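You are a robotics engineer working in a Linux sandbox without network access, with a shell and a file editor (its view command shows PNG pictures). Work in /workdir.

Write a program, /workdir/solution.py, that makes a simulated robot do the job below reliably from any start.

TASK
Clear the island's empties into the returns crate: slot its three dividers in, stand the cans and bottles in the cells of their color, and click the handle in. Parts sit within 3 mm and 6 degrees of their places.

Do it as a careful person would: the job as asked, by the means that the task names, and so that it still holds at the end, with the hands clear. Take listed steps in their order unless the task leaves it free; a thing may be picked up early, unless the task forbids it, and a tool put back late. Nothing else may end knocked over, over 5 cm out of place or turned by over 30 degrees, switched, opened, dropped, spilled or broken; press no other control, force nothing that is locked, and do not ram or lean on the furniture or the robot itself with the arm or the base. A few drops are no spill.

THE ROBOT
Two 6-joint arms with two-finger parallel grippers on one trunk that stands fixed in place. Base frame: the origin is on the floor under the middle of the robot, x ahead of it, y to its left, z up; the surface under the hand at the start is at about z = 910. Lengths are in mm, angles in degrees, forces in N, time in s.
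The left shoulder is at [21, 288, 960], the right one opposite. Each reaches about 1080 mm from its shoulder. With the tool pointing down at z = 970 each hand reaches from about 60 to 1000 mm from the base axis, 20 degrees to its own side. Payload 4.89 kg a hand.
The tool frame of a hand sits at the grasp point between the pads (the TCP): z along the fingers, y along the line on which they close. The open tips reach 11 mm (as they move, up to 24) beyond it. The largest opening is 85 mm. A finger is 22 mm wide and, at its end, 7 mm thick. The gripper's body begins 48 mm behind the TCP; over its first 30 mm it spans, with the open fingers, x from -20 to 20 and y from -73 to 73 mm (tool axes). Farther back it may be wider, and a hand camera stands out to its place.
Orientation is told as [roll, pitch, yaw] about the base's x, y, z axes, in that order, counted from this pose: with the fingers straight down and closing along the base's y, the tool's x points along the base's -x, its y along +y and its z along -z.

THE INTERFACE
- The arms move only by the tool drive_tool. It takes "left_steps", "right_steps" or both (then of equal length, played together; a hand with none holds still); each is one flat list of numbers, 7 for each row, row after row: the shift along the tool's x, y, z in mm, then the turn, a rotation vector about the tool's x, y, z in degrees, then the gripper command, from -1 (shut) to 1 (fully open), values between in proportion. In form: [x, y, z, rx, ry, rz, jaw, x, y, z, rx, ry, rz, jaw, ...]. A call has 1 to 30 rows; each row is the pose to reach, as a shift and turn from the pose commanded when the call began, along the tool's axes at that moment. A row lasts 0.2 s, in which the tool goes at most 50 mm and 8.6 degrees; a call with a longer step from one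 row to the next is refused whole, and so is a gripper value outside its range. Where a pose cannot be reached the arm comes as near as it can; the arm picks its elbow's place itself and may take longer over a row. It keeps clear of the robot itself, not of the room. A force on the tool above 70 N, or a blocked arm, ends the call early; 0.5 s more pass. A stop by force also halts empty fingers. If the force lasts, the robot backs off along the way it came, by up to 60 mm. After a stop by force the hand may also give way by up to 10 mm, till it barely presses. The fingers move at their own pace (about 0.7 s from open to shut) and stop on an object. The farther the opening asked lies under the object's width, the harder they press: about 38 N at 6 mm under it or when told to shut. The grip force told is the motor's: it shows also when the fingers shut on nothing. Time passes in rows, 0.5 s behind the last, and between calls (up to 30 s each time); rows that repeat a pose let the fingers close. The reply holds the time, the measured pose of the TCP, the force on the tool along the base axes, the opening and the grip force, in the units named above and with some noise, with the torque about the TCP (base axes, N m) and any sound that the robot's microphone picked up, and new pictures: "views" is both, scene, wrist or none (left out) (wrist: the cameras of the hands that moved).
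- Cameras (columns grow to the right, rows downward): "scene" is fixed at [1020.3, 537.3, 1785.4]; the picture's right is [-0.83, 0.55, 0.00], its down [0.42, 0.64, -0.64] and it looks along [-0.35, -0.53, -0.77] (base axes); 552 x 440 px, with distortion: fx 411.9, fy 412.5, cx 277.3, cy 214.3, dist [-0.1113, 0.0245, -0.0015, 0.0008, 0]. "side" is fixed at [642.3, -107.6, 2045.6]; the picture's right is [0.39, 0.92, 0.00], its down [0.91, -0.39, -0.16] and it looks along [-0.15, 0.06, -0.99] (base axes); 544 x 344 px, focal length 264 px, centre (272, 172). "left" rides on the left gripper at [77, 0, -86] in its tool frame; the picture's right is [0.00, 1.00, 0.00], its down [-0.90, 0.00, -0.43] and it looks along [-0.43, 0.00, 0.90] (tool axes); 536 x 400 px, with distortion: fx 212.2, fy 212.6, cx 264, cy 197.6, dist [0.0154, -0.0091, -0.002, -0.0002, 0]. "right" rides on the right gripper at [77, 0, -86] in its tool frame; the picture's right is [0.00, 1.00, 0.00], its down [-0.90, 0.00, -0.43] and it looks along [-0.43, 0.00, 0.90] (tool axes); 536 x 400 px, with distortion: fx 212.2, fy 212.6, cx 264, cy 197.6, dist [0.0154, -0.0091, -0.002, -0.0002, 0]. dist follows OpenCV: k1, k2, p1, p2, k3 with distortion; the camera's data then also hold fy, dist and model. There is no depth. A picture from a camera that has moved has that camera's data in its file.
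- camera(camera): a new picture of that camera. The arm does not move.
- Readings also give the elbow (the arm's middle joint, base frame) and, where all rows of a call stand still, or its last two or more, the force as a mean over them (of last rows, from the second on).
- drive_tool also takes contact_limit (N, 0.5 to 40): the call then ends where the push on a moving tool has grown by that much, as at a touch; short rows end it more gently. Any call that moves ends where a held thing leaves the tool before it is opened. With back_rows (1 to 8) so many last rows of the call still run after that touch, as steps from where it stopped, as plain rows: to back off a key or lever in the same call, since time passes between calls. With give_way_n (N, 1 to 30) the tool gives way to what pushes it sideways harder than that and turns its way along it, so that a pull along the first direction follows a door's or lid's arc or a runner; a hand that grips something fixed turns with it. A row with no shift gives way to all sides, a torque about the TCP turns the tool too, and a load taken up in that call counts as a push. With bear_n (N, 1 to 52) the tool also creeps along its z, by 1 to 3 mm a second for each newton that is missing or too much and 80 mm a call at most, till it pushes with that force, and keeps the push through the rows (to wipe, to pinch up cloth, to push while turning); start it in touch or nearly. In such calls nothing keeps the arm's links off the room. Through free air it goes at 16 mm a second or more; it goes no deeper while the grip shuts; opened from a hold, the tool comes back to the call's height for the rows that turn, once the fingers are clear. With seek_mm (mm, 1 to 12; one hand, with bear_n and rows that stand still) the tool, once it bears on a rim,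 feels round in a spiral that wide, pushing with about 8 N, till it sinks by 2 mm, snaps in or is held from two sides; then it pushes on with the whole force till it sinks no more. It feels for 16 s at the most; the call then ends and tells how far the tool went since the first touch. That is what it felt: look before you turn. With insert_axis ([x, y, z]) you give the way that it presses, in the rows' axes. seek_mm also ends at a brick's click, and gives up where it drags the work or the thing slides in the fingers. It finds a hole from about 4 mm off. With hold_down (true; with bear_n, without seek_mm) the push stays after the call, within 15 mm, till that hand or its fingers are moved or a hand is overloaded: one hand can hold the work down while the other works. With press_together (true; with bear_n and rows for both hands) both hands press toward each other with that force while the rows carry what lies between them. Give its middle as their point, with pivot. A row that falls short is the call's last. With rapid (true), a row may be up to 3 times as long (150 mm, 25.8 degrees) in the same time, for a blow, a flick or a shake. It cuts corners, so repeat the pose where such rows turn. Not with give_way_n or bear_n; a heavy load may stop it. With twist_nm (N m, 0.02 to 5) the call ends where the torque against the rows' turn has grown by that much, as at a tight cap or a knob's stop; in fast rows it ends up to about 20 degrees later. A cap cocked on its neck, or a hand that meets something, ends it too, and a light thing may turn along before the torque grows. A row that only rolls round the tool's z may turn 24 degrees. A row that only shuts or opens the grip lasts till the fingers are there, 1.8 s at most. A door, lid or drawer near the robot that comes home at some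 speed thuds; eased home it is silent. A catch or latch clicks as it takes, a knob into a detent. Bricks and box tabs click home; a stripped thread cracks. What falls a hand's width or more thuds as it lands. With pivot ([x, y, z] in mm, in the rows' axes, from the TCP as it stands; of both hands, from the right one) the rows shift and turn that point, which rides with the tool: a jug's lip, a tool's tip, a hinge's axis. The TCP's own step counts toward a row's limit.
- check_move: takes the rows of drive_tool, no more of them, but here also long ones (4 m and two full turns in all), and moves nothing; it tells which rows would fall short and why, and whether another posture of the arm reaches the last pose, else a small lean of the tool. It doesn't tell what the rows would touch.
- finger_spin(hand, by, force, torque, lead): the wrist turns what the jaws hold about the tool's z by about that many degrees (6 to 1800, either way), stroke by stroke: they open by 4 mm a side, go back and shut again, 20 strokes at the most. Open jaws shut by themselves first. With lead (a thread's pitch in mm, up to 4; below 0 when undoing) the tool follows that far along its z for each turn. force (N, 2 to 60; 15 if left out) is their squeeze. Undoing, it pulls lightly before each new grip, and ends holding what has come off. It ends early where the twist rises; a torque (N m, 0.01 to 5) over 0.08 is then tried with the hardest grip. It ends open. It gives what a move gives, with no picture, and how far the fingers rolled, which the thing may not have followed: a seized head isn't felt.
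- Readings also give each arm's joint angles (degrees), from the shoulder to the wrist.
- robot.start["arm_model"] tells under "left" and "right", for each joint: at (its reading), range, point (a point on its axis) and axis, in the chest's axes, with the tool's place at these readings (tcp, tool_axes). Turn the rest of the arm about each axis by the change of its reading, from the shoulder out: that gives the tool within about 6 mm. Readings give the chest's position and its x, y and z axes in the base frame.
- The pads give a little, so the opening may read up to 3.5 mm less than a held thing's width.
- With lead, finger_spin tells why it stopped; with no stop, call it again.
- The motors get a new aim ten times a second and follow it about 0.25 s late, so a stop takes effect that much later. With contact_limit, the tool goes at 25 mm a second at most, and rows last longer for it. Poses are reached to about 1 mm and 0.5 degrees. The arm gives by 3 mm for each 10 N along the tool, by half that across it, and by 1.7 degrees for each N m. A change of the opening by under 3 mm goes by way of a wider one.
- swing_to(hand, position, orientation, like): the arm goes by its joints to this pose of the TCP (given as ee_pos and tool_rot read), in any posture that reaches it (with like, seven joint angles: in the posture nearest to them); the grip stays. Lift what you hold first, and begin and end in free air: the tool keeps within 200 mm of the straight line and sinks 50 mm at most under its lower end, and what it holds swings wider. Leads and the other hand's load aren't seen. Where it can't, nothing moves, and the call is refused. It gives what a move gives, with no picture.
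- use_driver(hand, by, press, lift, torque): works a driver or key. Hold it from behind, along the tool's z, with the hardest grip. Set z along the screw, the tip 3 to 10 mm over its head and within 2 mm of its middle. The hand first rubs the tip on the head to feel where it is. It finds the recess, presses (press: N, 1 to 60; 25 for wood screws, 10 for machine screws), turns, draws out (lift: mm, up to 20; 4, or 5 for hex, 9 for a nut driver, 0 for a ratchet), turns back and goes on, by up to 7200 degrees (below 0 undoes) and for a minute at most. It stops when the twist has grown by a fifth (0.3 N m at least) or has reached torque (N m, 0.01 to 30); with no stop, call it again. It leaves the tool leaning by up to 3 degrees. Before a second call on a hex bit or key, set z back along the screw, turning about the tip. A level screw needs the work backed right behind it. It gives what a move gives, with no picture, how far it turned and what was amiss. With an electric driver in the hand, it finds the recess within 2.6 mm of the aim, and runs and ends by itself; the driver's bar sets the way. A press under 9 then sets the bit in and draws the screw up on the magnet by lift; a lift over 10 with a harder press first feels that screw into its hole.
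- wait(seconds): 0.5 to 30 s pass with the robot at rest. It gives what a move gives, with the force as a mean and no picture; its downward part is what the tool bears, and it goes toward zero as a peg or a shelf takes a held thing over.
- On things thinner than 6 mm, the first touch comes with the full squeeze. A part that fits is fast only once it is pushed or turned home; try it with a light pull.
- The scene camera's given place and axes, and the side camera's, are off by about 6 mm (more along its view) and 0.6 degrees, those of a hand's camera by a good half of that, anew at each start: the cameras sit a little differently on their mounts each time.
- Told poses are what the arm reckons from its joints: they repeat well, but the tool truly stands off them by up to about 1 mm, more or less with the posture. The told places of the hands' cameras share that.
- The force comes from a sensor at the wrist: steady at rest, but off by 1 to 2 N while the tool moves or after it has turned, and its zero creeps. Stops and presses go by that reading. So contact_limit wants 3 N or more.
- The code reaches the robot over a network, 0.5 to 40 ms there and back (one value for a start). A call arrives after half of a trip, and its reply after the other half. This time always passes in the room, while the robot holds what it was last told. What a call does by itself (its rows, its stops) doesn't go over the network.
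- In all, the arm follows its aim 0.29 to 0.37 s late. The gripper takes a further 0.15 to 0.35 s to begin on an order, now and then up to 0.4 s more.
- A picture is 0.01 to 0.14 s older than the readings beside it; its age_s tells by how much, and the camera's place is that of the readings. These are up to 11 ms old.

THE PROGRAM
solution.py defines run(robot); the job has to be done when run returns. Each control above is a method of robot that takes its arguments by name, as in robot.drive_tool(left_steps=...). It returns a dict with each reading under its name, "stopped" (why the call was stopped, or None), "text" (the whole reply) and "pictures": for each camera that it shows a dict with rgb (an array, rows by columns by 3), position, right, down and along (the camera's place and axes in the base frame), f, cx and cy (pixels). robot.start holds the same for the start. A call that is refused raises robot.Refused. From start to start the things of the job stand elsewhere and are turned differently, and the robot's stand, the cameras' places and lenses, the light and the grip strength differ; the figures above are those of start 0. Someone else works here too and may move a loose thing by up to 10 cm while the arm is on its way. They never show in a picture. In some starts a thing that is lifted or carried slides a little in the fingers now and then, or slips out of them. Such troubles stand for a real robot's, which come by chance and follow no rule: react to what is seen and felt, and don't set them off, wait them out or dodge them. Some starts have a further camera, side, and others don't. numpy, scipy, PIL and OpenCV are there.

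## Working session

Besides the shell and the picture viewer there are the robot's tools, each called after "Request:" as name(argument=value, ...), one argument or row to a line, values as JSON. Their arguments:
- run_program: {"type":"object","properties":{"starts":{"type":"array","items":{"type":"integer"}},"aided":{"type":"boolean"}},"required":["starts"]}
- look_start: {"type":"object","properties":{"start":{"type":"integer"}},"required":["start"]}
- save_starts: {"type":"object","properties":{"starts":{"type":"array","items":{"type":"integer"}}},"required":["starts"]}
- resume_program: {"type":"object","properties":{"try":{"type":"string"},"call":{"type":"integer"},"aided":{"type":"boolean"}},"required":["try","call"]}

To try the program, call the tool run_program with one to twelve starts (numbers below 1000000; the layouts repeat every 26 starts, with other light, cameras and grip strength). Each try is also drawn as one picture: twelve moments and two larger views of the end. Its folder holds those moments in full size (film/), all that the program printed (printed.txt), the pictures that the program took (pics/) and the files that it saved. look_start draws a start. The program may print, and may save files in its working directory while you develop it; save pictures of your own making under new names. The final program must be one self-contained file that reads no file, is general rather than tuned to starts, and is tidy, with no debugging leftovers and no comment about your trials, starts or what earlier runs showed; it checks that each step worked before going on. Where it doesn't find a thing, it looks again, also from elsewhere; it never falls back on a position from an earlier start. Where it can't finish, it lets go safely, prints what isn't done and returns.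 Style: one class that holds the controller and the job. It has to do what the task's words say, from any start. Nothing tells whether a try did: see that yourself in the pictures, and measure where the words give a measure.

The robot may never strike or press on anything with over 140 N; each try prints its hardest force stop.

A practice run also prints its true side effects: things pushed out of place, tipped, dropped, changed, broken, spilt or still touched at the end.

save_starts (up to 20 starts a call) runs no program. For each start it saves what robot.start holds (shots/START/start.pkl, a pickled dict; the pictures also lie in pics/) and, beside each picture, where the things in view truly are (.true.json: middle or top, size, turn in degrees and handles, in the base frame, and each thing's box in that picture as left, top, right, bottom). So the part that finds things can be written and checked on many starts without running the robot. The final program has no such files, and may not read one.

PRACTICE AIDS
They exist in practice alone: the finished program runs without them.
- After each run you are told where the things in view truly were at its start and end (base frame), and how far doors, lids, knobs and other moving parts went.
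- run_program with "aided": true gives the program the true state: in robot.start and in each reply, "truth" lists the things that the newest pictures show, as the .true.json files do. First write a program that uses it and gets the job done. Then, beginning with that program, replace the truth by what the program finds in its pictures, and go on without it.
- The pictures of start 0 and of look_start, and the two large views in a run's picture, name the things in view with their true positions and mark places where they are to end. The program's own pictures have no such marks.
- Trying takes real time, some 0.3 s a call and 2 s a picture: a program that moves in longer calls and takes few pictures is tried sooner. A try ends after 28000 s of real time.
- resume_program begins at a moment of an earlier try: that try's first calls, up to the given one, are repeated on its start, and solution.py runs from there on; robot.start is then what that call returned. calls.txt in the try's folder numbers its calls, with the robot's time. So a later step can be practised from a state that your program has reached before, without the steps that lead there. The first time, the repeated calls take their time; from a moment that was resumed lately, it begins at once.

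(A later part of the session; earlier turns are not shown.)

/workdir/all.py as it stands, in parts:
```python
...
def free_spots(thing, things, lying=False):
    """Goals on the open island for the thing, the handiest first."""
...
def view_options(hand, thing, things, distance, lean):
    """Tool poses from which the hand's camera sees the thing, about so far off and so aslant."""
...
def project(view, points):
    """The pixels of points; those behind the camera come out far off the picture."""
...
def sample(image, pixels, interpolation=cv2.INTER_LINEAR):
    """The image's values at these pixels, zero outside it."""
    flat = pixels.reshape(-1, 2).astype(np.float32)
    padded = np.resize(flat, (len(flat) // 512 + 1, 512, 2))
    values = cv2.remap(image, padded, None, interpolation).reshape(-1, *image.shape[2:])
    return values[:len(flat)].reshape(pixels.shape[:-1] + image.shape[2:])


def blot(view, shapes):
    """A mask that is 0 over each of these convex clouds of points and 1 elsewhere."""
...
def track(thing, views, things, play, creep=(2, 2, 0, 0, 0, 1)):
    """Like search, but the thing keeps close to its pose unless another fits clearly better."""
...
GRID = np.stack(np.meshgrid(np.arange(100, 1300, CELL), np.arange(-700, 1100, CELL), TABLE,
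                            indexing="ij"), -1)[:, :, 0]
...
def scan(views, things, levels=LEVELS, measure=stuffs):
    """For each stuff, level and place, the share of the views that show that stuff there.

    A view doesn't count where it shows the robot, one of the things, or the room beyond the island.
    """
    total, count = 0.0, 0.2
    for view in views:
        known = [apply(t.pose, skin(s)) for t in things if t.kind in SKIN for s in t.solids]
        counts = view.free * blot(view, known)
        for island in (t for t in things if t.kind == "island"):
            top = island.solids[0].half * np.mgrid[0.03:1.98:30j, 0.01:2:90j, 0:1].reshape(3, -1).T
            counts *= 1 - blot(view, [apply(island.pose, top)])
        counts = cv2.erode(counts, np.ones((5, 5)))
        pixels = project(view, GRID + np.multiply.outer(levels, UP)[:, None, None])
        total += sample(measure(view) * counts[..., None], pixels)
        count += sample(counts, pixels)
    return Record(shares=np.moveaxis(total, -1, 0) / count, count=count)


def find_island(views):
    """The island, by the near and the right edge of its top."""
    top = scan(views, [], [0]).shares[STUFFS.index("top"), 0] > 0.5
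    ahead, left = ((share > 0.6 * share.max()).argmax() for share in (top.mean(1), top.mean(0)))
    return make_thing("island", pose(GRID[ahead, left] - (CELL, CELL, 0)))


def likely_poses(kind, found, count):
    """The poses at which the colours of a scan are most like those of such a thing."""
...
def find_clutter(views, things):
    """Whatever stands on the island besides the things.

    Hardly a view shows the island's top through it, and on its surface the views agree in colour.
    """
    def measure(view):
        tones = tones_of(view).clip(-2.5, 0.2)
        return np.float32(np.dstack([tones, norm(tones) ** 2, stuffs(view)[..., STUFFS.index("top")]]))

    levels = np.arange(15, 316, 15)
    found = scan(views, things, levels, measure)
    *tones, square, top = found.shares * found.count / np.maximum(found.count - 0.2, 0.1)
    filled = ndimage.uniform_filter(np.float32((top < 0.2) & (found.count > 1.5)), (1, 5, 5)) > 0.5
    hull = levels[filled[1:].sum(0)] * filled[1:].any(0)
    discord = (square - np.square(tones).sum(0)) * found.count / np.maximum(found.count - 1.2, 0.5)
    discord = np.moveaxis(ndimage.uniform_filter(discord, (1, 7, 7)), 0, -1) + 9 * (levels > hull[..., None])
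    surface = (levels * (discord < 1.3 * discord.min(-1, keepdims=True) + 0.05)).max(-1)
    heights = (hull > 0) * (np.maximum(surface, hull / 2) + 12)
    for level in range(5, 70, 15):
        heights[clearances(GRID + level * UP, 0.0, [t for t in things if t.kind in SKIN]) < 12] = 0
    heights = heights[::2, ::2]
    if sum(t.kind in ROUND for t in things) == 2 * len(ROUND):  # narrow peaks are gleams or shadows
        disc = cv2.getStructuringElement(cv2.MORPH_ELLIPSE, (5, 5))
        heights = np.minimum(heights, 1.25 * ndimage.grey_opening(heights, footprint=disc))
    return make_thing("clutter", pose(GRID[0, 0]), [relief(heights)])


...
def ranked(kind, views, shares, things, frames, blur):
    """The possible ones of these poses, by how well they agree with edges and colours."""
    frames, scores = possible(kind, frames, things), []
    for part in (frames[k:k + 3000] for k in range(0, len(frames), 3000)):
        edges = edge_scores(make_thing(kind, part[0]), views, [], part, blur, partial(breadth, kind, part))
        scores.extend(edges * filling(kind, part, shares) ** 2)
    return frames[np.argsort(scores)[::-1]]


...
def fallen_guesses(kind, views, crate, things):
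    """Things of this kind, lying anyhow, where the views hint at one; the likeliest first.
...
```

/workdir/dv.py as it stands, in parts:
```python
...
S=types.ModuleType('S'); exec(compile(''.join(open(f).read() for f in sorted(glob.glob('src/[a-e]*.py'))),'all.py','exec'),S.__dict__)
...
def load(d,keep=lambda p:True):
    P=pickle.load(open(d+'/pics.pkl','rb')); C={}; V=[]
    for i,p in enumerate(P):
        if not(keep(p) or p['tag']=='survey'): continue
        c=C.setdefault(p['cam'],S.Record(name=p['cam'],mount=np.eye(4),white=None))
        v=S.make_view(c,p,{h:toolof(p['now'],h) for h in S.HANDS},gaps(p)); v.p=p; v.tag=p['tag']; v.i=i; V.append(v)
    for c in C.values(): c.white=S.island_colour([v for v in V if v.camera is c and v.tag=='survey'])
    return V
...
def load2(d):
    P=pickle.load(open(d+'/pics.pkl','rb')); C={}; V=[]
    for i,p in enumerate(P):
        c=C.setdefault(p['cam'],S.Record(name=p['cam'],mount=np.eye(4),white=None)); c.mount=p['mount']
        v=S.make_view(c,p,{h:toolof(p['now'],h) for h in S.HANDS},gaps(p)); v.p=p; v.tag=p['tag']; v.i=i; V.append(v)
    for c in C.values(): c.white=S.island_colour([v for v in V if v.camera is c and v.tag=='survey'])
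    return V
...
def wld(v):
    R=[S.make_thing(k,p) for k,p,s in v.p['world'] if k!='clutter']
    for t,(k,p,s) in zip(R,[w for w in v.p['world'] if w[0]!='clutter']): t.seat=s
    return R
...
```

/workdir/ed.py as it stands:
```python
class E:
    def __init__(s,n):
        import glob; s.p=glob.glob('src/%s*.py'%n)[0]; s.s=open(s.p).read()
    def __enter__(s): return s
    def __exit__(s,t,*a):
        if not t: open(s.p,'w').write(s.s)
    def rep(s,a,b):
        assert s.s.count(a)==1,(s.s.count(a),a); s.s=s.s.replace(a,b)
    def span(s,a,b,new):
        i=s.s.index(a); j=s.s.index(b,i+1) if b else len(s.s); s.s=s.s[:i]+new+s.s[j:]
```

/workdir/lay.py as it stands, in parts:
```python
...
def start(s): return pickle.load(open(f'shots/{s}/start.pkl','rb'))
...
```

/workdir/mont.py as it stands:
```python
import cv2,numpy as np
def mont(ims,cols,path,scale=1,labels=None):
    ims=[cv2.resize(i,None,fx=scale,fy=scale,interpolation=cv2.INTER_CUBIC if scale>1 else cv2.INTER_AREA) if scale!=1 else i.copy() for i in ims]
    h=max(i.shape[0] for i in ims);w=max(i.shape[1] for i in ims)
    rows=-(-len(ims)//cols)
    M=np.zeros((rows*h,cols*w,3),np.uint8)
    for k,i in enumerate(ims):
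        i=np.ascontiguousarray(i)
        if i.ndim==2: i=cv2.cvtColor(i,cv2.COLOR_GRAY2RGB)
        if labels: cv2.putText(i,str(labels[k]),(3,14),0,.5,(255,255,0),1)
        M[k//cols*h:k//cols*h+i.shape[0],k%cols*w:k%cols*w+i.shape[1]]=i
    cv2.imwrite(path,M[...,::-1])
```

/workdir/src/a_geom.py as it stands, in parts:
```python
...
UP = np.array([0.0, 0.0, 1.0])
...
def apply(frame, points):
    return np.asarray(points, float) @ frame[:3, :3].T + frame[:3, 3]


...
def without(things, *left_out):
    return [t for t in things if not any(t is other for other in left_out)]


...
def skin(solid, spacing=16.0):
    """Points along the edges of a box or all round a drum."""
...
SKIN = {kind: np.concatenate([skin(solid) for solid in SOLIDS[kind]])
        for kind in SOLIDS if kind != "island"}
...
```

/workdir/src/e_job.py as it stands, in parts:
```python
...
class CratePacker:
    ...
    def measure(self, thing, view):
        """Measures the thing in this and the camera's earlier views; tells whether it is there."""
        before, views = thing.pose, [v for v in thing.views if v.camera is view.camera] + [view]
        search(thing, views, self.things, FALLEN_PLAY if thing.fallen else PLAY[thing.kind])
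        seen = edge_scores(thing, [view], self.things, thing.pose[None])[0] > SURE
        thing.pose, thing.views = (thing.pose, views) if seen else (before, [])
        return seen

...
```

Request:
run_program(
  starts=[270,275,279,282,268,269,274,276,260,267,263,283],
  aided=true,
)

```text
start 270: the program did not end by itself; ended at 103 s after 36 calls; force stops 0; side effects: none; picture: runs/023_start270/film.png
truly, at the start (base frame, mm): returns crate middle [769.0, 212.0, 1018.0], turned 170.0 degrees; long divider middle [596.0, -100.0, 949.0], turned 76.0 degrees; short divider middle [665.0, -116.0, 949.0], turned 76.0 degrees; short divider middle [631.0, -108.0, 949.0], turned 76.0 degrees; soda can middle [920.0, -72.0, 971.0], turned -67.0 degrees; soda can middle [770.0, 399.0, 971.0], turned -140.0 degrees; soda can middle [448.0, -127.0, 971.0], turned -126.0 degrees; soda can middle [468.0, 549.0, 971.0], turned -4.0 degrees; empty water bottle middle [303.0, 131.0, 1010.0], turned -95.0 degrees; empty water bottle middle [562.0, 119.0, 1010.0], turned -179.0 degrees; handle bar middle [696.0, -124.0, 927.0], turned 76.0 degrees; bottle cap middle [303.0, 131.0, 1108.0], turned -95.0 degrees; bottle cap middle [562.0, 119.0, 1108.0], turned -179.0 degrees; apple middle [461.0, 191.0, 944.0], turned 120.0 degrees; chip bag middle [455.0, 375.0, 945.0]; slotted block middle [642.0, -111.0, 922.0], turned 76.0 degrees
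truly, at the end (base frame, mm): returns crate middle [769.0, 212.0, 1018.0], turned 170.0 degrees; long divider middle [596.0, -100.0, 949.0], turned 76.0 degrees; short divider middle [665.0, -116.0, 949.0], turned 76.0 degrees; short divider middle [631.0, -108.0, 949.0], turned 76.0 degrees; soda can middle [920.0, -72.0, 971.0], turned -67.0 degrees; soda can middle [770.0, 399.0, 971.0], turned -140.0 degrees; soda can middle [448.0, -127.0, 971.0], turned -126.0 degrees; soda can middle [468.0, 549.0, 971.0], turned -4.0 degrees; empty water bottle middle [303.0, 131.0, 1010.0], turned -95.0 degrees; empty water bottle middle [562.0, 119.0, 1010.0], turned -179.0 degrees; handle bar middle [696.0, -124.0, 927.0], turned 76.0 degrees; bottle cap middle [562.0, 119.0, 1108.0], turned -179.0 degrees; bottle cap middle [303.0, 131.0, 1108.0], turned -95.0 degrees; slotted block middle [642.0, -111.0, 922.0], turned 76.0 degrees
t54 cal left [-1.5 -0.8 -6.7] [-0.  -0.3  0.1] crate off [0.  0.6 0. ] -0.3 tilt 0/0 ['0.72 #8', '0.76 #9', '0.73 #10', '0.74 #11']
t103 cal right [ 0.3 -1.6 -1.1] [-0.  -0.1 -0.4] crate off [-0.5 -0.3  0. ] -0.1 tilt 0/0 ['0.72 #12', '0.71 #13', '0.69 #14', '0.64 #15']

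start 275: the program ran to its end; ended at 903 s after 292 calls; force stops 0; side effects: none; picture: runs/023_start275/film.png
truly, at the start (base frame, mm): returns crate middle [639.0, 211.0, 1018.0], turned 85.0 degrees; long divider middle [581.0, -64.0, 949.0], turned 118.0 degrees; short divider middle [642.0, -31.0, 949.0], turned 118.0 degrees; short divider middle [612.0, -47.0, 949.0], turned 118.0 degrees; soda can middle [841.0, 279.0, 971.0], turned -46.0 degrees; soda can middle [658.0, 494.0, 971.0], turned -95.0 degrees; soda can middle [455.0, 117.0, 971.0], turned 163.0 degrees; soda can middle [633.0, 639.0, 971.0], turned -180.0 degrees; empty water bottle middle [243.0, 243.0, 1010.0], turned 8.0 degrees; empty water bottle middle [823.0, 108.0, 1010.0], turned 81.0 degrees; handle bar middle [924.0, -2.0, 919.0], turned -94.0 degrees; bottle cap middle [243.0, 243.0, 1108.0], turned 8.0 degrees; chip bag middle [455.0, 425.0, 945.0]; apple middle [461.0, 241.0, 944.0], turned 120.0 degrees; slotted block middle [622.0, -42.0, 922.0], turned 118.0 degrees
truly, at the end (base frame, mm): returns crate middle [636.0, 216.0, 1018.0], turned 84.0 degrees; long divider middle [636.0, 217.0, 950.0], turned -96.0 degrees; short divider middle [633.0, 177.0, 950.0], turned -6.0 degrees; short divider middle [640.0, 255.0, 950.0], turned 174.0 degrees; soda can middle [589.0, 142.0, 980.0], turned -37.0 degrees; soda can middle [668.0, 132.0, 980.0], turned 124.0 degrees; soda can middle [676.0, 212.0, 980.0], turned -68.0 degrees; soda can middle [597.0, 219.0, 980.0], turned 160.0 degrees; empty water bottle middle [604.0, 299.0, 1019.0], turned -118.0 degrees; empty water bottle middle [683.0, 291.0, 1019.0], turned -104.0 degrees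; handle bar middle [636.0, 216.0, 1116.0], turned -96.0 degrees; bottle cap middle [604.0, 299.0, 1117.0], turned -118.0 degrees
truly, parts that move: tongs arm turns from 0 (shut) to 8 (open) degrees: -0 at the start, -0 to -0 on the way, -0 at the end

start 279: the program did not end by itself; ended at 151 s after 41 calls; force stops 0; side effects: none; picture: runs/023_start279/film.png
truly, at the start (base frame, mm): returns crate middle [1061.0, 258.0, 1018.0], turned 137.0 degrees; long divider middle [782.0, -90.0, 949.0], turned 73.0 degrees; short divider middle [849.0, -110.0, 949.0], turned 73.0 degrees; short divider middle [816.0, -100.0, 949.0], turned 73.0 degrees; soda can middle [759.0, 404.0, 971.0], turned 83.0 degrees; soda can middle [733.0, 282.0, 971.0], turned -73.0 degrees; soda can middle [592.0, 79.0, 971.0], turned 58.0 degrees; soda can middle [851.0, 513.0, 971.0], turned 128.0 degrees; empty water bottle middle [743.0, 88.0, 1010.0], turned 149.0 degrees; empty water bottle middle [399.0, 127.0, 1010.0], turned -8.0 degrees; handle bar middle [880.0, -119.0, 927.0], turned 73.0 degrees; chip bag middle [605.0, 425.0, 945.0]; apple middle [611.0, 241.0, 944.0], turned 120.0 degrees; bottle cap middle [399.0, 127.0, 1108.0], turned -8.0 degrees; bottle cap middle [743.0, 88.0, 1108.0], turned 149.0 degrees
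truly, at the end (base frame, mm): returns crate middle [1061.0, 258.0, 1018.0], turned 137.0 degrees; long divider middle [782.0, -90.0, 949.0], turned 73.0 degrees; short divider middle [849.0, -110.0, 949.0], turned 73.0 degrees; short divider middle [816.0, -100.0, 949.0], turned 73.0 degrees; soda can middle [759.0, 404.0, 971.0], turned 83.0 degrees; soda can middle [733.0, 282.0, 971.0], turned -73.0 degrees; soda can middle [592.0, 79.0, 971.0], turned 58.0 degrees; soda can middle [851.0, 513.0, 971.0], turned 128.0 degrees; empty water bottle middle [743.0, 88.0, 1010.0], turned 149.0 degrees; empty water bottle middle [399.0, 127.0, 1010.0], turned -8.0 degrees; handle bar middle [880.0, -119.0, 927.0], turned 73.0 degrees; bottle cap middle [743.0, 88.0, 1108.0], turned 149.0 degrees; bottle cap middle [399.0, 127.0, 1108.0], turned -8.0 degrees; apple middle [611.0, 241.0, 944.0], turned 120.0 degrees; slotted block middle [827.0, -103.0, 922.0], turned 73.0 degrees
t75 cal left [ 0.4 -0.2 -5.4] [-0.1 -0.  -0.3] crate off [-0.6 -0.9  0. ] -0.3 tilt 0/0 ['0.70 #8', '0.65 #9', '0.61 #10', '0.76 #11']
t151 cal right [ 0.3 -2.1  2.8] [-0.2 -0.2 -0.1] crate off [ 1.5 -1.1  0. ] -0.1 tilt 0/0 ['0.73 #12', '0.73 #13', '0.72 #14', '0.68 #15']

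start 282: the simulator could not run this start; take another

start 268: the program ran to its end; ended at 853 s after 269 calls; force stops 0; side effects: none; picture: runs/023_start268/film.png
truly, at the start (base frame, mm): returns crate middle [748.0, 80.0, 1018.0], turned 90.0 degrees; long divider middle [754.0, -267.0, 949.0], turned 96.0 degrees; short divider middle [824.0, -259.0, 949.0], turned 96.0 degrees; short divider middle [789.0, -263.0, 949.0], turned 96.0 degrees; soda can middle [670.0, 288.0, 971.0], turned 75.0 degrees; soda can middle [908.0, 184.0, 971.0], turned -16.0 degrees; soda can middle [636.0, -115.0, 971.0], turned -102.0 degrees; soda can middle [807.0, 421.0, 971.0], turned 177.0 degrees; empty water bottle middle [633.0, -252.0, 1010.0], turned -87.0 degrees; empty water bottle middle [451.0, -105.0, 1010.0], turned 48.0 degrees; handle bar middle [989.0, -15.0, 919.0], turned -172.0 degrees; bottle cap middle [633.0, -252.0, 1108.0], turned -87.0 degrees; bottle cap middle [451.0, -105.0, 1108.0], turned 48.0 degrees; apple middle [561.0, 91.0, 944.0], turned 120.0 degrees; chip bag middle [555.0, 275.0, 945.0]; slotted block middle [800.0, -262.0, 922.0], turned 96.0 degrees
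truly, at the end (base frame, mm): returns crate middle [745.0, 82.0, 1018.0], turned 90.0 degrees; long divider middle [745.0, 82.0, 950.0], turned 90.0 degrees; short divider middle [745.0, 122.0, 950.0], turned 180.0 degrees; short divider middle [745.0, 43.0, 950.0], turned -180.0 degrees; soda can middle [705.0, 4.0, 980.0], turned 45.0 degrees; soda can middle [785.0, 4.0, 980.0], turned -47.0 degrees; soda can middle [707.0, 82.0, 980.0], turned -26.0 degrees; soda can middle [784.0, 83.0, 980.0], turned -78.0 degrees; empty water bottle middle [706.0, 162.0, 1019.0], turned 33.0 degrees; empty water bottle middle [785.0, 160.0, 1019.0], turned 167.0 degrees; handle bar middle [745.0, 82.0, 1116.0], turned -90.0 degrees
truly, parts that move: tongs arm turns from 0 (shut) to 8 (open) degrees: -0 at the start, -0 to -0 on the way, -0 at the end

start 269: the simulator could not run this start; take another

start 274: the program ran to its end; ended at 1020 s after 317 calls; force stops 0; side effects: none; picture: runs/023_start274/film.png
truly, at the start (base frame, mm): returns crate middle [748.0, 180.0, 1018.0], turned 90.0 degrees; long divider middle [691.0, -117.0, 949.0], turned 92.0 degrees; short divider middle [761.0, -114.0, 949.0], turned 92.0 degrees; short divider middle [726.0, -116.0, 949.0], turned 92.0 degrees; soda can middle [996.0, 106.0, 971.0], turned -32.0 degrees; soda can middle [750.0, 378.0, 971.0], turned 101.0 degrees; soda can middle [386.0, 61.0, 971.0], turned -115.0 degrees; soda can middle [789.0, 485.0, 971.0], turned -180.0 degrees; empty water bottle middle [585.0, -41.0, 1010.0], turned 51.0 degrees; empty water bottle middle [925.0, 230.0, 1010.0], turned -156.0 degrees; handle bar middle [793.0, -113.0, 927.0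], turned 92.0 degrees; bottle cap middle [585.0, -41.0, 1108.0], turned 51.0 degrees; apple middle [561.0, 191.0, 944.0], turned 120.0 degrees; chip bag middle [555.0, 375.0, 945.0]; bottle cap middle [925.0, 230.0, 1108.0], turned -156.0 degrees; slotted block middle [737.0, -115.0, 922.0], turned 92.0 degrees
truly, at the end (base frame, mm): returns crate middle [744.0, 184.0, 1018.0], turned 91.0 degrees; long divider middle [744.0, 183.0, 950.0], turned -89.0 degrees; short divider middle [745.0, 145.0, 950.0], turned 1.0 degrees; short divider middle [744.0, 223.0, 950.0], turned -179.0 degrees; soda can middle [996.0, 106.0, 971.0], turned -32.0 degrees; soda can middle [785.0, 106.0, 980.0], turned 117.0 degrees; soda can middle [705.0, 183.0, 980.0], turned -110.0 degrees; soda can middle [783.0, 184.0, 980.0], turned -104.0 degrees; empty water bottle middle [782.0, 263.0, 1019.0], turned 127.0 degrees; empty water bottle middle [705.0, 263.0, 1019.0], turned -81.0 degrees; handle bar middle [793.0, -113.0, 927.0], turned 92.0 degrees
truly, parts that move: tongs arm turns from 0 (shut) to 8 (open) degrees: -0 at the start, -0 to -0 on the way, -0 at the end

start 276: the program ran to its end; ended at 940 s after 287 calls; force stops 0; side effects: none; picture: runs/023_start276/film.png
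truly, at the start (base frame, mm): returns crate middle [721.0, 63.0, 1018.0], turned 83.0 degrees; long divider middle [696.0, -201.0, 949.0], turned 81.0 degrees; short divider middle [765.0, -212.0, 949.0], turned 81.0 degrees; short divider middle [730.0, -206.0, 949.0], turned 81.0 degrees; soda can middle [888.0, 268.0, 971.0], turned 67.0 degrees; soda can middle [763.0, 409.0, 971.0], turned -33.0 degrees; soda can middle [445.0, -127.0, 971.0], turned -116.0 degrees; soda can middle [688.0, 526.0, 971.0], turned 178.0 degrees; empty water bottle middle [310.0, 103.0, 1010.0], turned -124.0 degrees; empty water bottle middle [539.0, -30.0, 1010.0], turned -172.0 degrees; handle bar middle [936.0, -102.0, 919.0], turned -63.0 degrees; bottle cap middle [539.0, -30.0, 1108.0], turned -172.0 degrees; bottle cap middle [310.0, 103.0, 1108.0], turned -124.0 degrees; chip bag middle [505.0, 275.0, 945.0]; apple middle [511.0, 91.0, 944.0], turned 120.0 degrees; slotted block middle [742.0, -208.0, 922.0], turned 81.0 degrees
truly, at the end (base frame, mm): returns crate middle [719.0, 71.0, 1018.0], turned 82.0 degrees; long divider middle [719.0, 72.0, 950.0], turned 82.0 degrees; short divider middle [725.0, 110.0, 950.0], turned 172.0 degrees; short divider middle [713.0, 33.0, 950.0], turned -8.0 degrees; soda can middle [669.0, -1.0, 980.0], turned 73.0 degrees; soda can middle [748.0, -12.0, 980.0], turned -116.0 degrees; soda can middle [758.0, 67.0, 980.0], turned -129.0 degrees; soda can middle [681.0, 77.0, 980.0], turned 80.0 degrees; empty water bottle middle [691.0, 156.0, 1019.0], turned 93.0 degrees; empty water bottle middle [769.0, 143.0, 1019.0], turned -60.0 degrees; handle bar middle [719.0, 71.0, 1116.0], turned 82.0 degrees
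truly, parts that move: tongs arm turns from 0 (shut) to 8 (open) degrees: -0 at the start, -0 to -0 on the way, -0 at the end; tongs arm turns from 0 (shut) to 8 (open) degrees: -0 at the start, -0 to -0 on the way, -0 at the end; tongs arm turns from 0 (shut) to 8 (open) degrees: -0 at the start, -0 to -0 on the way, -0 at the end

start 260: the program ran to its end; ended at 926 s after 296 calls; force stops 0; side effects: none; picture: runs/023_start260/film.png
truly, at the start (base frame, mm): returns crate middle [690.0, 106.0, 1018.0], turned 102.0 degrees; long divider middle [653.0, -218.0, 949.0], turned 90.0 degrees; short divider middle [723.0, -218.0, 949.0], turned 90.0 degrees; short divider middle [688.0, -218.0, 949.0], turned 90.0 degrees; soda can middle [980.0, -23.0, 971.0], turned 147.0 degrees; soda can middle [795.0, 376.0, 971.0], turned -28.0 degrees; soda can middle [541.0, -110.0, 971.0], turned -143.0 degrees; soda can middle [663.0, 414.0, 971.0], turned 107.0 degrees; empty water bottle middle [332.0, -117.0, 1010.0], turned -22.0 degrees; empty water bottle middle [553.0, -232.0, 1010.0], turned -110.0 degrees; handle bar middle [755.0, -219.0, 927.0], turned 90.0 degrees; bottle cap middle [553.0, -232.0, 1108.0], turned -110.0 degrees; bottle cap middle [332.0, -117.0, 1108.0], turned -22.0 degrees; apple middle [511.0, 91.0, 944.0], turned 120.0 degrees; chip bag middle [505.0, 275.0, 945.0]; slotted block middle [699.0, -218.0, 922.0], turned 90.0 degrees
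truly, at the end (base frame, mm): returns crate middle [685.0, 109.0, 1018.0], turned 102.0 degrees; long divider middle [685.0, 110.0, 950.0], turned -79.0 degrees; short divider middle [693.0, 71.0, 950.0], turned 12.0 degrees; short divider middle [677.0, 148.0, 950.0], turned 11.0 degrees; soda can middle [739.0, 40.0, 980.0], turned 22.0 degrees; soda can middle [661.0, 24.0, 980.0], turned -121.0 degrees; soda can middle [646.0, 102.0, 980.0], turned -123.0 degrees; soda can middle [724.0, 118.0, 980.0], turned -17.0 degrees; empty water bottle middle [709.0, 194.0, 1019.0], turned 110.0 degrees; empty water bottle middle [631.0, 179.0, 1019.0], turned 22.0 degrees; handle bar middle [685.0, 109.0, 1116.0], turned 101.0 degrees; bottle cap middle [631.0, 179.0, 1117.0], turned 22.0 degrees
truly, parts that move: tongs arm turns from 0 (shut) to 8 (open) degrees: -0 at the start, -0 to -0 on the way, -0 at the end

start 267: the program ran to its end; ended at 958 s after 296 calls; force stops 0; side effects: none; picture: runs/023_start267/film.png
truly, at the start (base frame, mm): returns crate middle [699.0, 139.0, 1018.0], turned 73.0 degrees; long divider middle [664.0, -158.0, 949.0], turned 77.0 degrees; short divider middle [732.0, -174.0, 949.0], turned 77.0 degrees; short divider middle [698.0, -166.0, 949.0], turned 77.0 degrees; soda can middle [929.0, 17.0, 971.0], turned 88.0 degrees; soda can middle [730.0, 578.0, 971.0], turned -54.0 degrees; soda can middle [472.0, -1.0, 971.0], turned 91.0 degrees; soda can middle [786.0, 371.0, 971.0], turned 130.0 degrees; empty water bottle middle [374.0, 151.0, 1010.0], turned 99.0 degrees; empty water bottle middle [474.0, -106.0, 1010.0], turned -118.0 degrees; handle bar middle [763.0, -181.0, 927.0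], turned 77.0 degrees; bottle cap middle [374.0, 151.0, 1108.0], turned 99.0 degrees; bottle cap middle [474.0, -106.0, 1108.0], turned -118.0 degrees; apple middle [511.0, 141.0, 944.0], turned 120.0 degrees; chip bag middle [505.0, 325.0, 945.0]; slotted block middle [709.0, -168.0, 922.0], turned 77.0 degrees
truly, at the end (base frame, mm): returns crate middle [696.0, 143.0, 1018.0], turned 72.0 degrees; long divider middle [696.0, 143.0, 950.0], turned 72.0 degrees; short divider middle [684.0, 105.0, 950.0], turned -17.0 degrees; short divider middle [708.0, 181.0, 950.0], turned 162.0 degrees; soda can middle [635.0, 78.0, 980.0], turned -95.0 degrees; soda can middle [710.0, 55.0, 980.0], turned 139.0 degrees; soda can middle [659.0, 155.0, 980.0], turned 148.0 degrees; soda can middle [734.0, 130.0, 980.0], turned 144.0 degrees; empty water bottle middle [683.0, 231.0, 1019.0], turned -53.0 degrees; empty water bottle middle [758.0, 206.0, 1019.0], turned -31.0 degrees; handle bar middle [696.0, 143.0, 1116.0], turned 72.0 degrees
truly, parts that move: tongs arm turns from 0 (shut) to 8 (open) degrees: -0 at the start, -0 to -0 on the way, -0 at the end

start 263: the simulator could not run this start; take another

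start 283: the simulator could not run this start; take another
```

```bash
cd /workdir && cat > n12.py <<'E'
from dv import *
import tracemalloc,resource
V=load2('runs/023_start275'); U=[v for v in V if v.tag in('survey','cal')]; W=wld(V[len(U)+1]); isl=[t for t in W if t.kind=='island'][0]; cr=[t for t in W if t.kind=='crate'][0]
tracemalloc.start()
def m(n,f):
    tracemalloc.reset_peak(); b=tracemalloc.get_traced_memory()[0]; t0=time.time(); r=f(); c,p=tracemalloc.get_traced_memory(); print(n,'peak %.0f MB kept %.0f'%((p-b)/1e6,(c-b)/1e6),round(time.time()-t0,1)); return r
m('track',lambda:S.track(isl,U,[],(20,20,0,0,0,0)))
f=m('scan',lambda:S.scan(U,[isl,cr]))
m('likely',lambda:S.likely_poses('block',f,4))
c=m('clutter',lambda:S.find_clutter(U,W))
t=[t for t in W if t.kind=='handle'][0]
m('viewopt',lambda:S.view_options('left',t,W+[c],250,25))
m('spots',lambda:S.free_spots(t,W+[c]))
m('guess',lambda:S.fallen_guesses('handle',U[:8],cr,S.without(W,t)))
E
python3 n12.py
```

```text
track peak 87 MB kept 69 3.2
scan peak 146 MB kept 28 1.1
likely peak 35 MB kept 0 0.7
clutter peak 291 MB kept 7 2.8
viewopt peak 21 MB kept 0 1.0
spots peak 16 MB kept 1 0.2
guess peak 201 MB kept 3 33.4
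```

```bash
cd /workdir && ls runs/023_start282; python3 - <<'E'
import sys; sys.path.insert(0,'.')
from ed import E
with E('d_l') as e:
    e.span('    total, count = 0.0, 0.2','def find_island','''    known, sums = [apply(t.pose, skin(s)) for t in things if t.kind in SKIN for s in t.solids], Counter()
    for view in views:
        counts = view.free * blot(view, known)
        for island in (t for t in things if t.kind == "island"):
            top = island.solids[0].half * np.mgrid[0.03:1.98:30j, 0.01:2:90j, 0:1].reshape(3, -1).T
            counts *= 1 - blot(view, [apply(island.pose, top)])
        counts = cv2.erode(counts, np.ones((5, 5)))[..., None]
        image = np.dstack([counts, measure(view) * counts])
        for level in levels:
            sums[level] += sample(image, project(view, GRID + level * UP))
    sums = np.moveaxis(np.array([sums.pop(level) for level in levels]), -1, 0)
    sums[0] += 0.2
    sums[1:] /= sums[0]
    return Record(count=sums[0], shares=sums[1:])


''')
    e.rep('''    *tones, square, top = found.shares * found.count / np.maximum(found.count - 0.2, 0.1)
''','''    found.shares *= found.count / np.maximum(found.count - 0.2, 0.1)
    *tones, square, top = found.shares
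''')
    e.rep('np.square(tones).sum(0)','sum(map(np.square, tones))')
    e.rep('frames[k:k + 3000] for k in range(0, len(frames), 3000)','frames[k:k + 3000] for k in range(0, len(frames), 3000)')
E
python3 n12.py
cat > w8.py <<'E'
# save the first worlds of runs
from dv import *
for d in sorted(glob.glob('runs/%s_start*'%sys.argv[1])):
    if not os.path.exists(d+'/pics.pkl'): continue
    P=pickle.load(open(d+'/pics.pkl','rb'))
    for i,p in enumerate(P[:-1]):
        if 'clutter' not in p: continue
        W=[(k,f,[S.Record(shape='relief',centre=np.zeros(3),half=10.*np.array(p['clutter'].shape),distances=p['clutter'].astype('f4'))] if k=='clutter' else None,s) for k,f,s in P[i+1]['world']]
        n='%s_%s'%(d.split('start')[1],'i'); pickle.dump(W,open('v/w_%s.pkl'%n,'wb')); print(n,int(n.split('_')[0])%26,end='; '); break
E
python3 w8.py '02[03]'; python3 w8.py '01[469]'; grep -a 'TAKE\|AGAIN' runs/023_start274/printed.txt | cut -c1-100
```

```text
pics
printed.txt
solution.py
track peak 87 MB kept 69 3.2
scan peak 64 MB kept 28 1.0
likely peak 35 MB kept 0 0.8
clutter peak 105 MB kept 7 2.2
viewopt peak 21 MB kept 0 1.0
spots peak 16 MB kept 1 0.2
guess peak 181 MB kept 3 36.5
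120_i 16; 121_i 17; 122_i 18; 124_i 20; 125_i 21; 127_i 23; 128_i 24; 129_i 25; 260_i 0; 267_i 7; 268_i 8; 274_i 14; 275_i 15; 276_i 16; 100_i 22; 101_i 23; 102_i 24; 103_i 25; 104_i 0; 105_i 1; 106_i 2; 108_i 4; 109_i 5; 19_i 19; 48_i 22; 101_i 23; 105_i 1; 107_i 3; 108_i 4; 110_i 6; 111_i 7; 113_i 9; 115_i 11; 175_i 19; 201_i 19; 21_i 21; 6_i 6; t122 TAKE long left tilt -10 x 1 cant 0 cost 12 seat 0 cpu 94
t230 TAKE short left tilt 0 x -42 cant 0 cost 19 seat 1 cpu 109
t300 TAKE short right tilt -10 x 43 cant 0 cost 14 seat 0 cpu 115
t384 TAKE green left tilt 0 x 0 cant 0 cost 2 seat 0 cpu 124
t434 TAKE green left tilt 0 x 0 cant 0 cost 2 seat 1 cpu 127
t484 TAKE red left tilt 15 x 0 cant 0 cost 16 seat 0 cpu 134
t547 TAKE bottle left tilt -15 x 2 cant 0 cost 2 seat 0 cpu 159
t623 TAKE bottle left tilt -30 x 4 cant 0 cost 4 seat 1 cpu 174
t689 TAKE bottle left tilt 0 x 0 cant 0 cost 3 seat 1 cpu 179
t722 AGAIN ('crate', 'green', 'red', 'bottle')
t821 AGAIN ('crate', 'green', 'red', 'bottle')
t918 AGAIN ('crate', 'green', 'red', 'bottle')
```

```bash
cd /workdir && ls && wc -l src/* && cat mk.sh two.sh ev.sh && cat fake4.py
```

```text
all.py
base.py
clean_v1.py
cut.py
dv.py
ed.py
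eps
ev.sh
exp3.py
exp4.py
exp5.py
exp6.py
exp7.py
exp8.py
fake.py
fake3.py
fake4.py
lay.py
m1.py
m10.py
m11.py
m12.py
m13.py
m14.py
m15.py
m2.py
m3.py
m4.py
m5.py
m6.py
m7.py
m8.py
m9.py
mk.sh
mkd.sh
mont.py
n1.py
n10.py
n11.py
n12.py
n13.py
n14.py
n15.py
n16.py
n17.py
n2.py
n3.py
n4.py
n5.py
n6.py
n7.py
n8.py
n9.py
o0.txt
o1.txt
pics
rl.py
rl_a.txt
runs
shots
solution.py
src
src_bak1
src_bak2
src_bak3
src_bak4
start0
t1.py
t2.py
t3.py
t4.py
tw.py
two.sh
v
vt.py
w7.py
w8.py
xl11.npy
xl6.npy
  436 src/a_geom.py
  431 src/b_plan.py
  118 src/c_view.py
  141 src/d_fit.py
  286 src/d_look.py
  602 src/e_job.py
 2014 total
#!/bin/sh
# mk.sh [x]: assemble solution.py (x: with logging)
cat src/a_geom.py src/b_plan.py src/c_view.py src/d_fit.py src/d_look.py src/e_job.py > solution.py
[ -n "$1" ] && cat exp5.py >> solution.py
python3 -c "import ast;ast.parse(open('solution.py').read())"
f=$1; shift; (python3 $f 0 "$@" > o0.txt 2>&1 & python3 $f 1 "$@" > o1.txt 2>&1; wait); cat o0.txt o1.txt | sort
for d in runs/$1_start${3:-*}; do echo "== $d"; grep -a 'EVENT\|FINAL\|Looking\|Error\|Stopped\|Not done\|packed\|False\|DONE None\|GAUGE\|DROP\|HUNT\|AGAIN\|EXC' $d/printed.txt | grep -av 'EVENT None snap\|seat False\|EVENT stopped.*held thing\|AGAIN ()' | cut -c1-150 | head -${2:-6}; done
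from fake import *
for n in sys.argv[2:][int(sys.argv[1])::2]:
    t0=time.time(); f=G(int(n) if n.isdigit() else n); S.print=lambda *a:f.log.append(a[0]); f.run()
    print(n,' '.join(f.log[1:]),'cpu %.0fs'%(time.time()-t0),flush=True)
```

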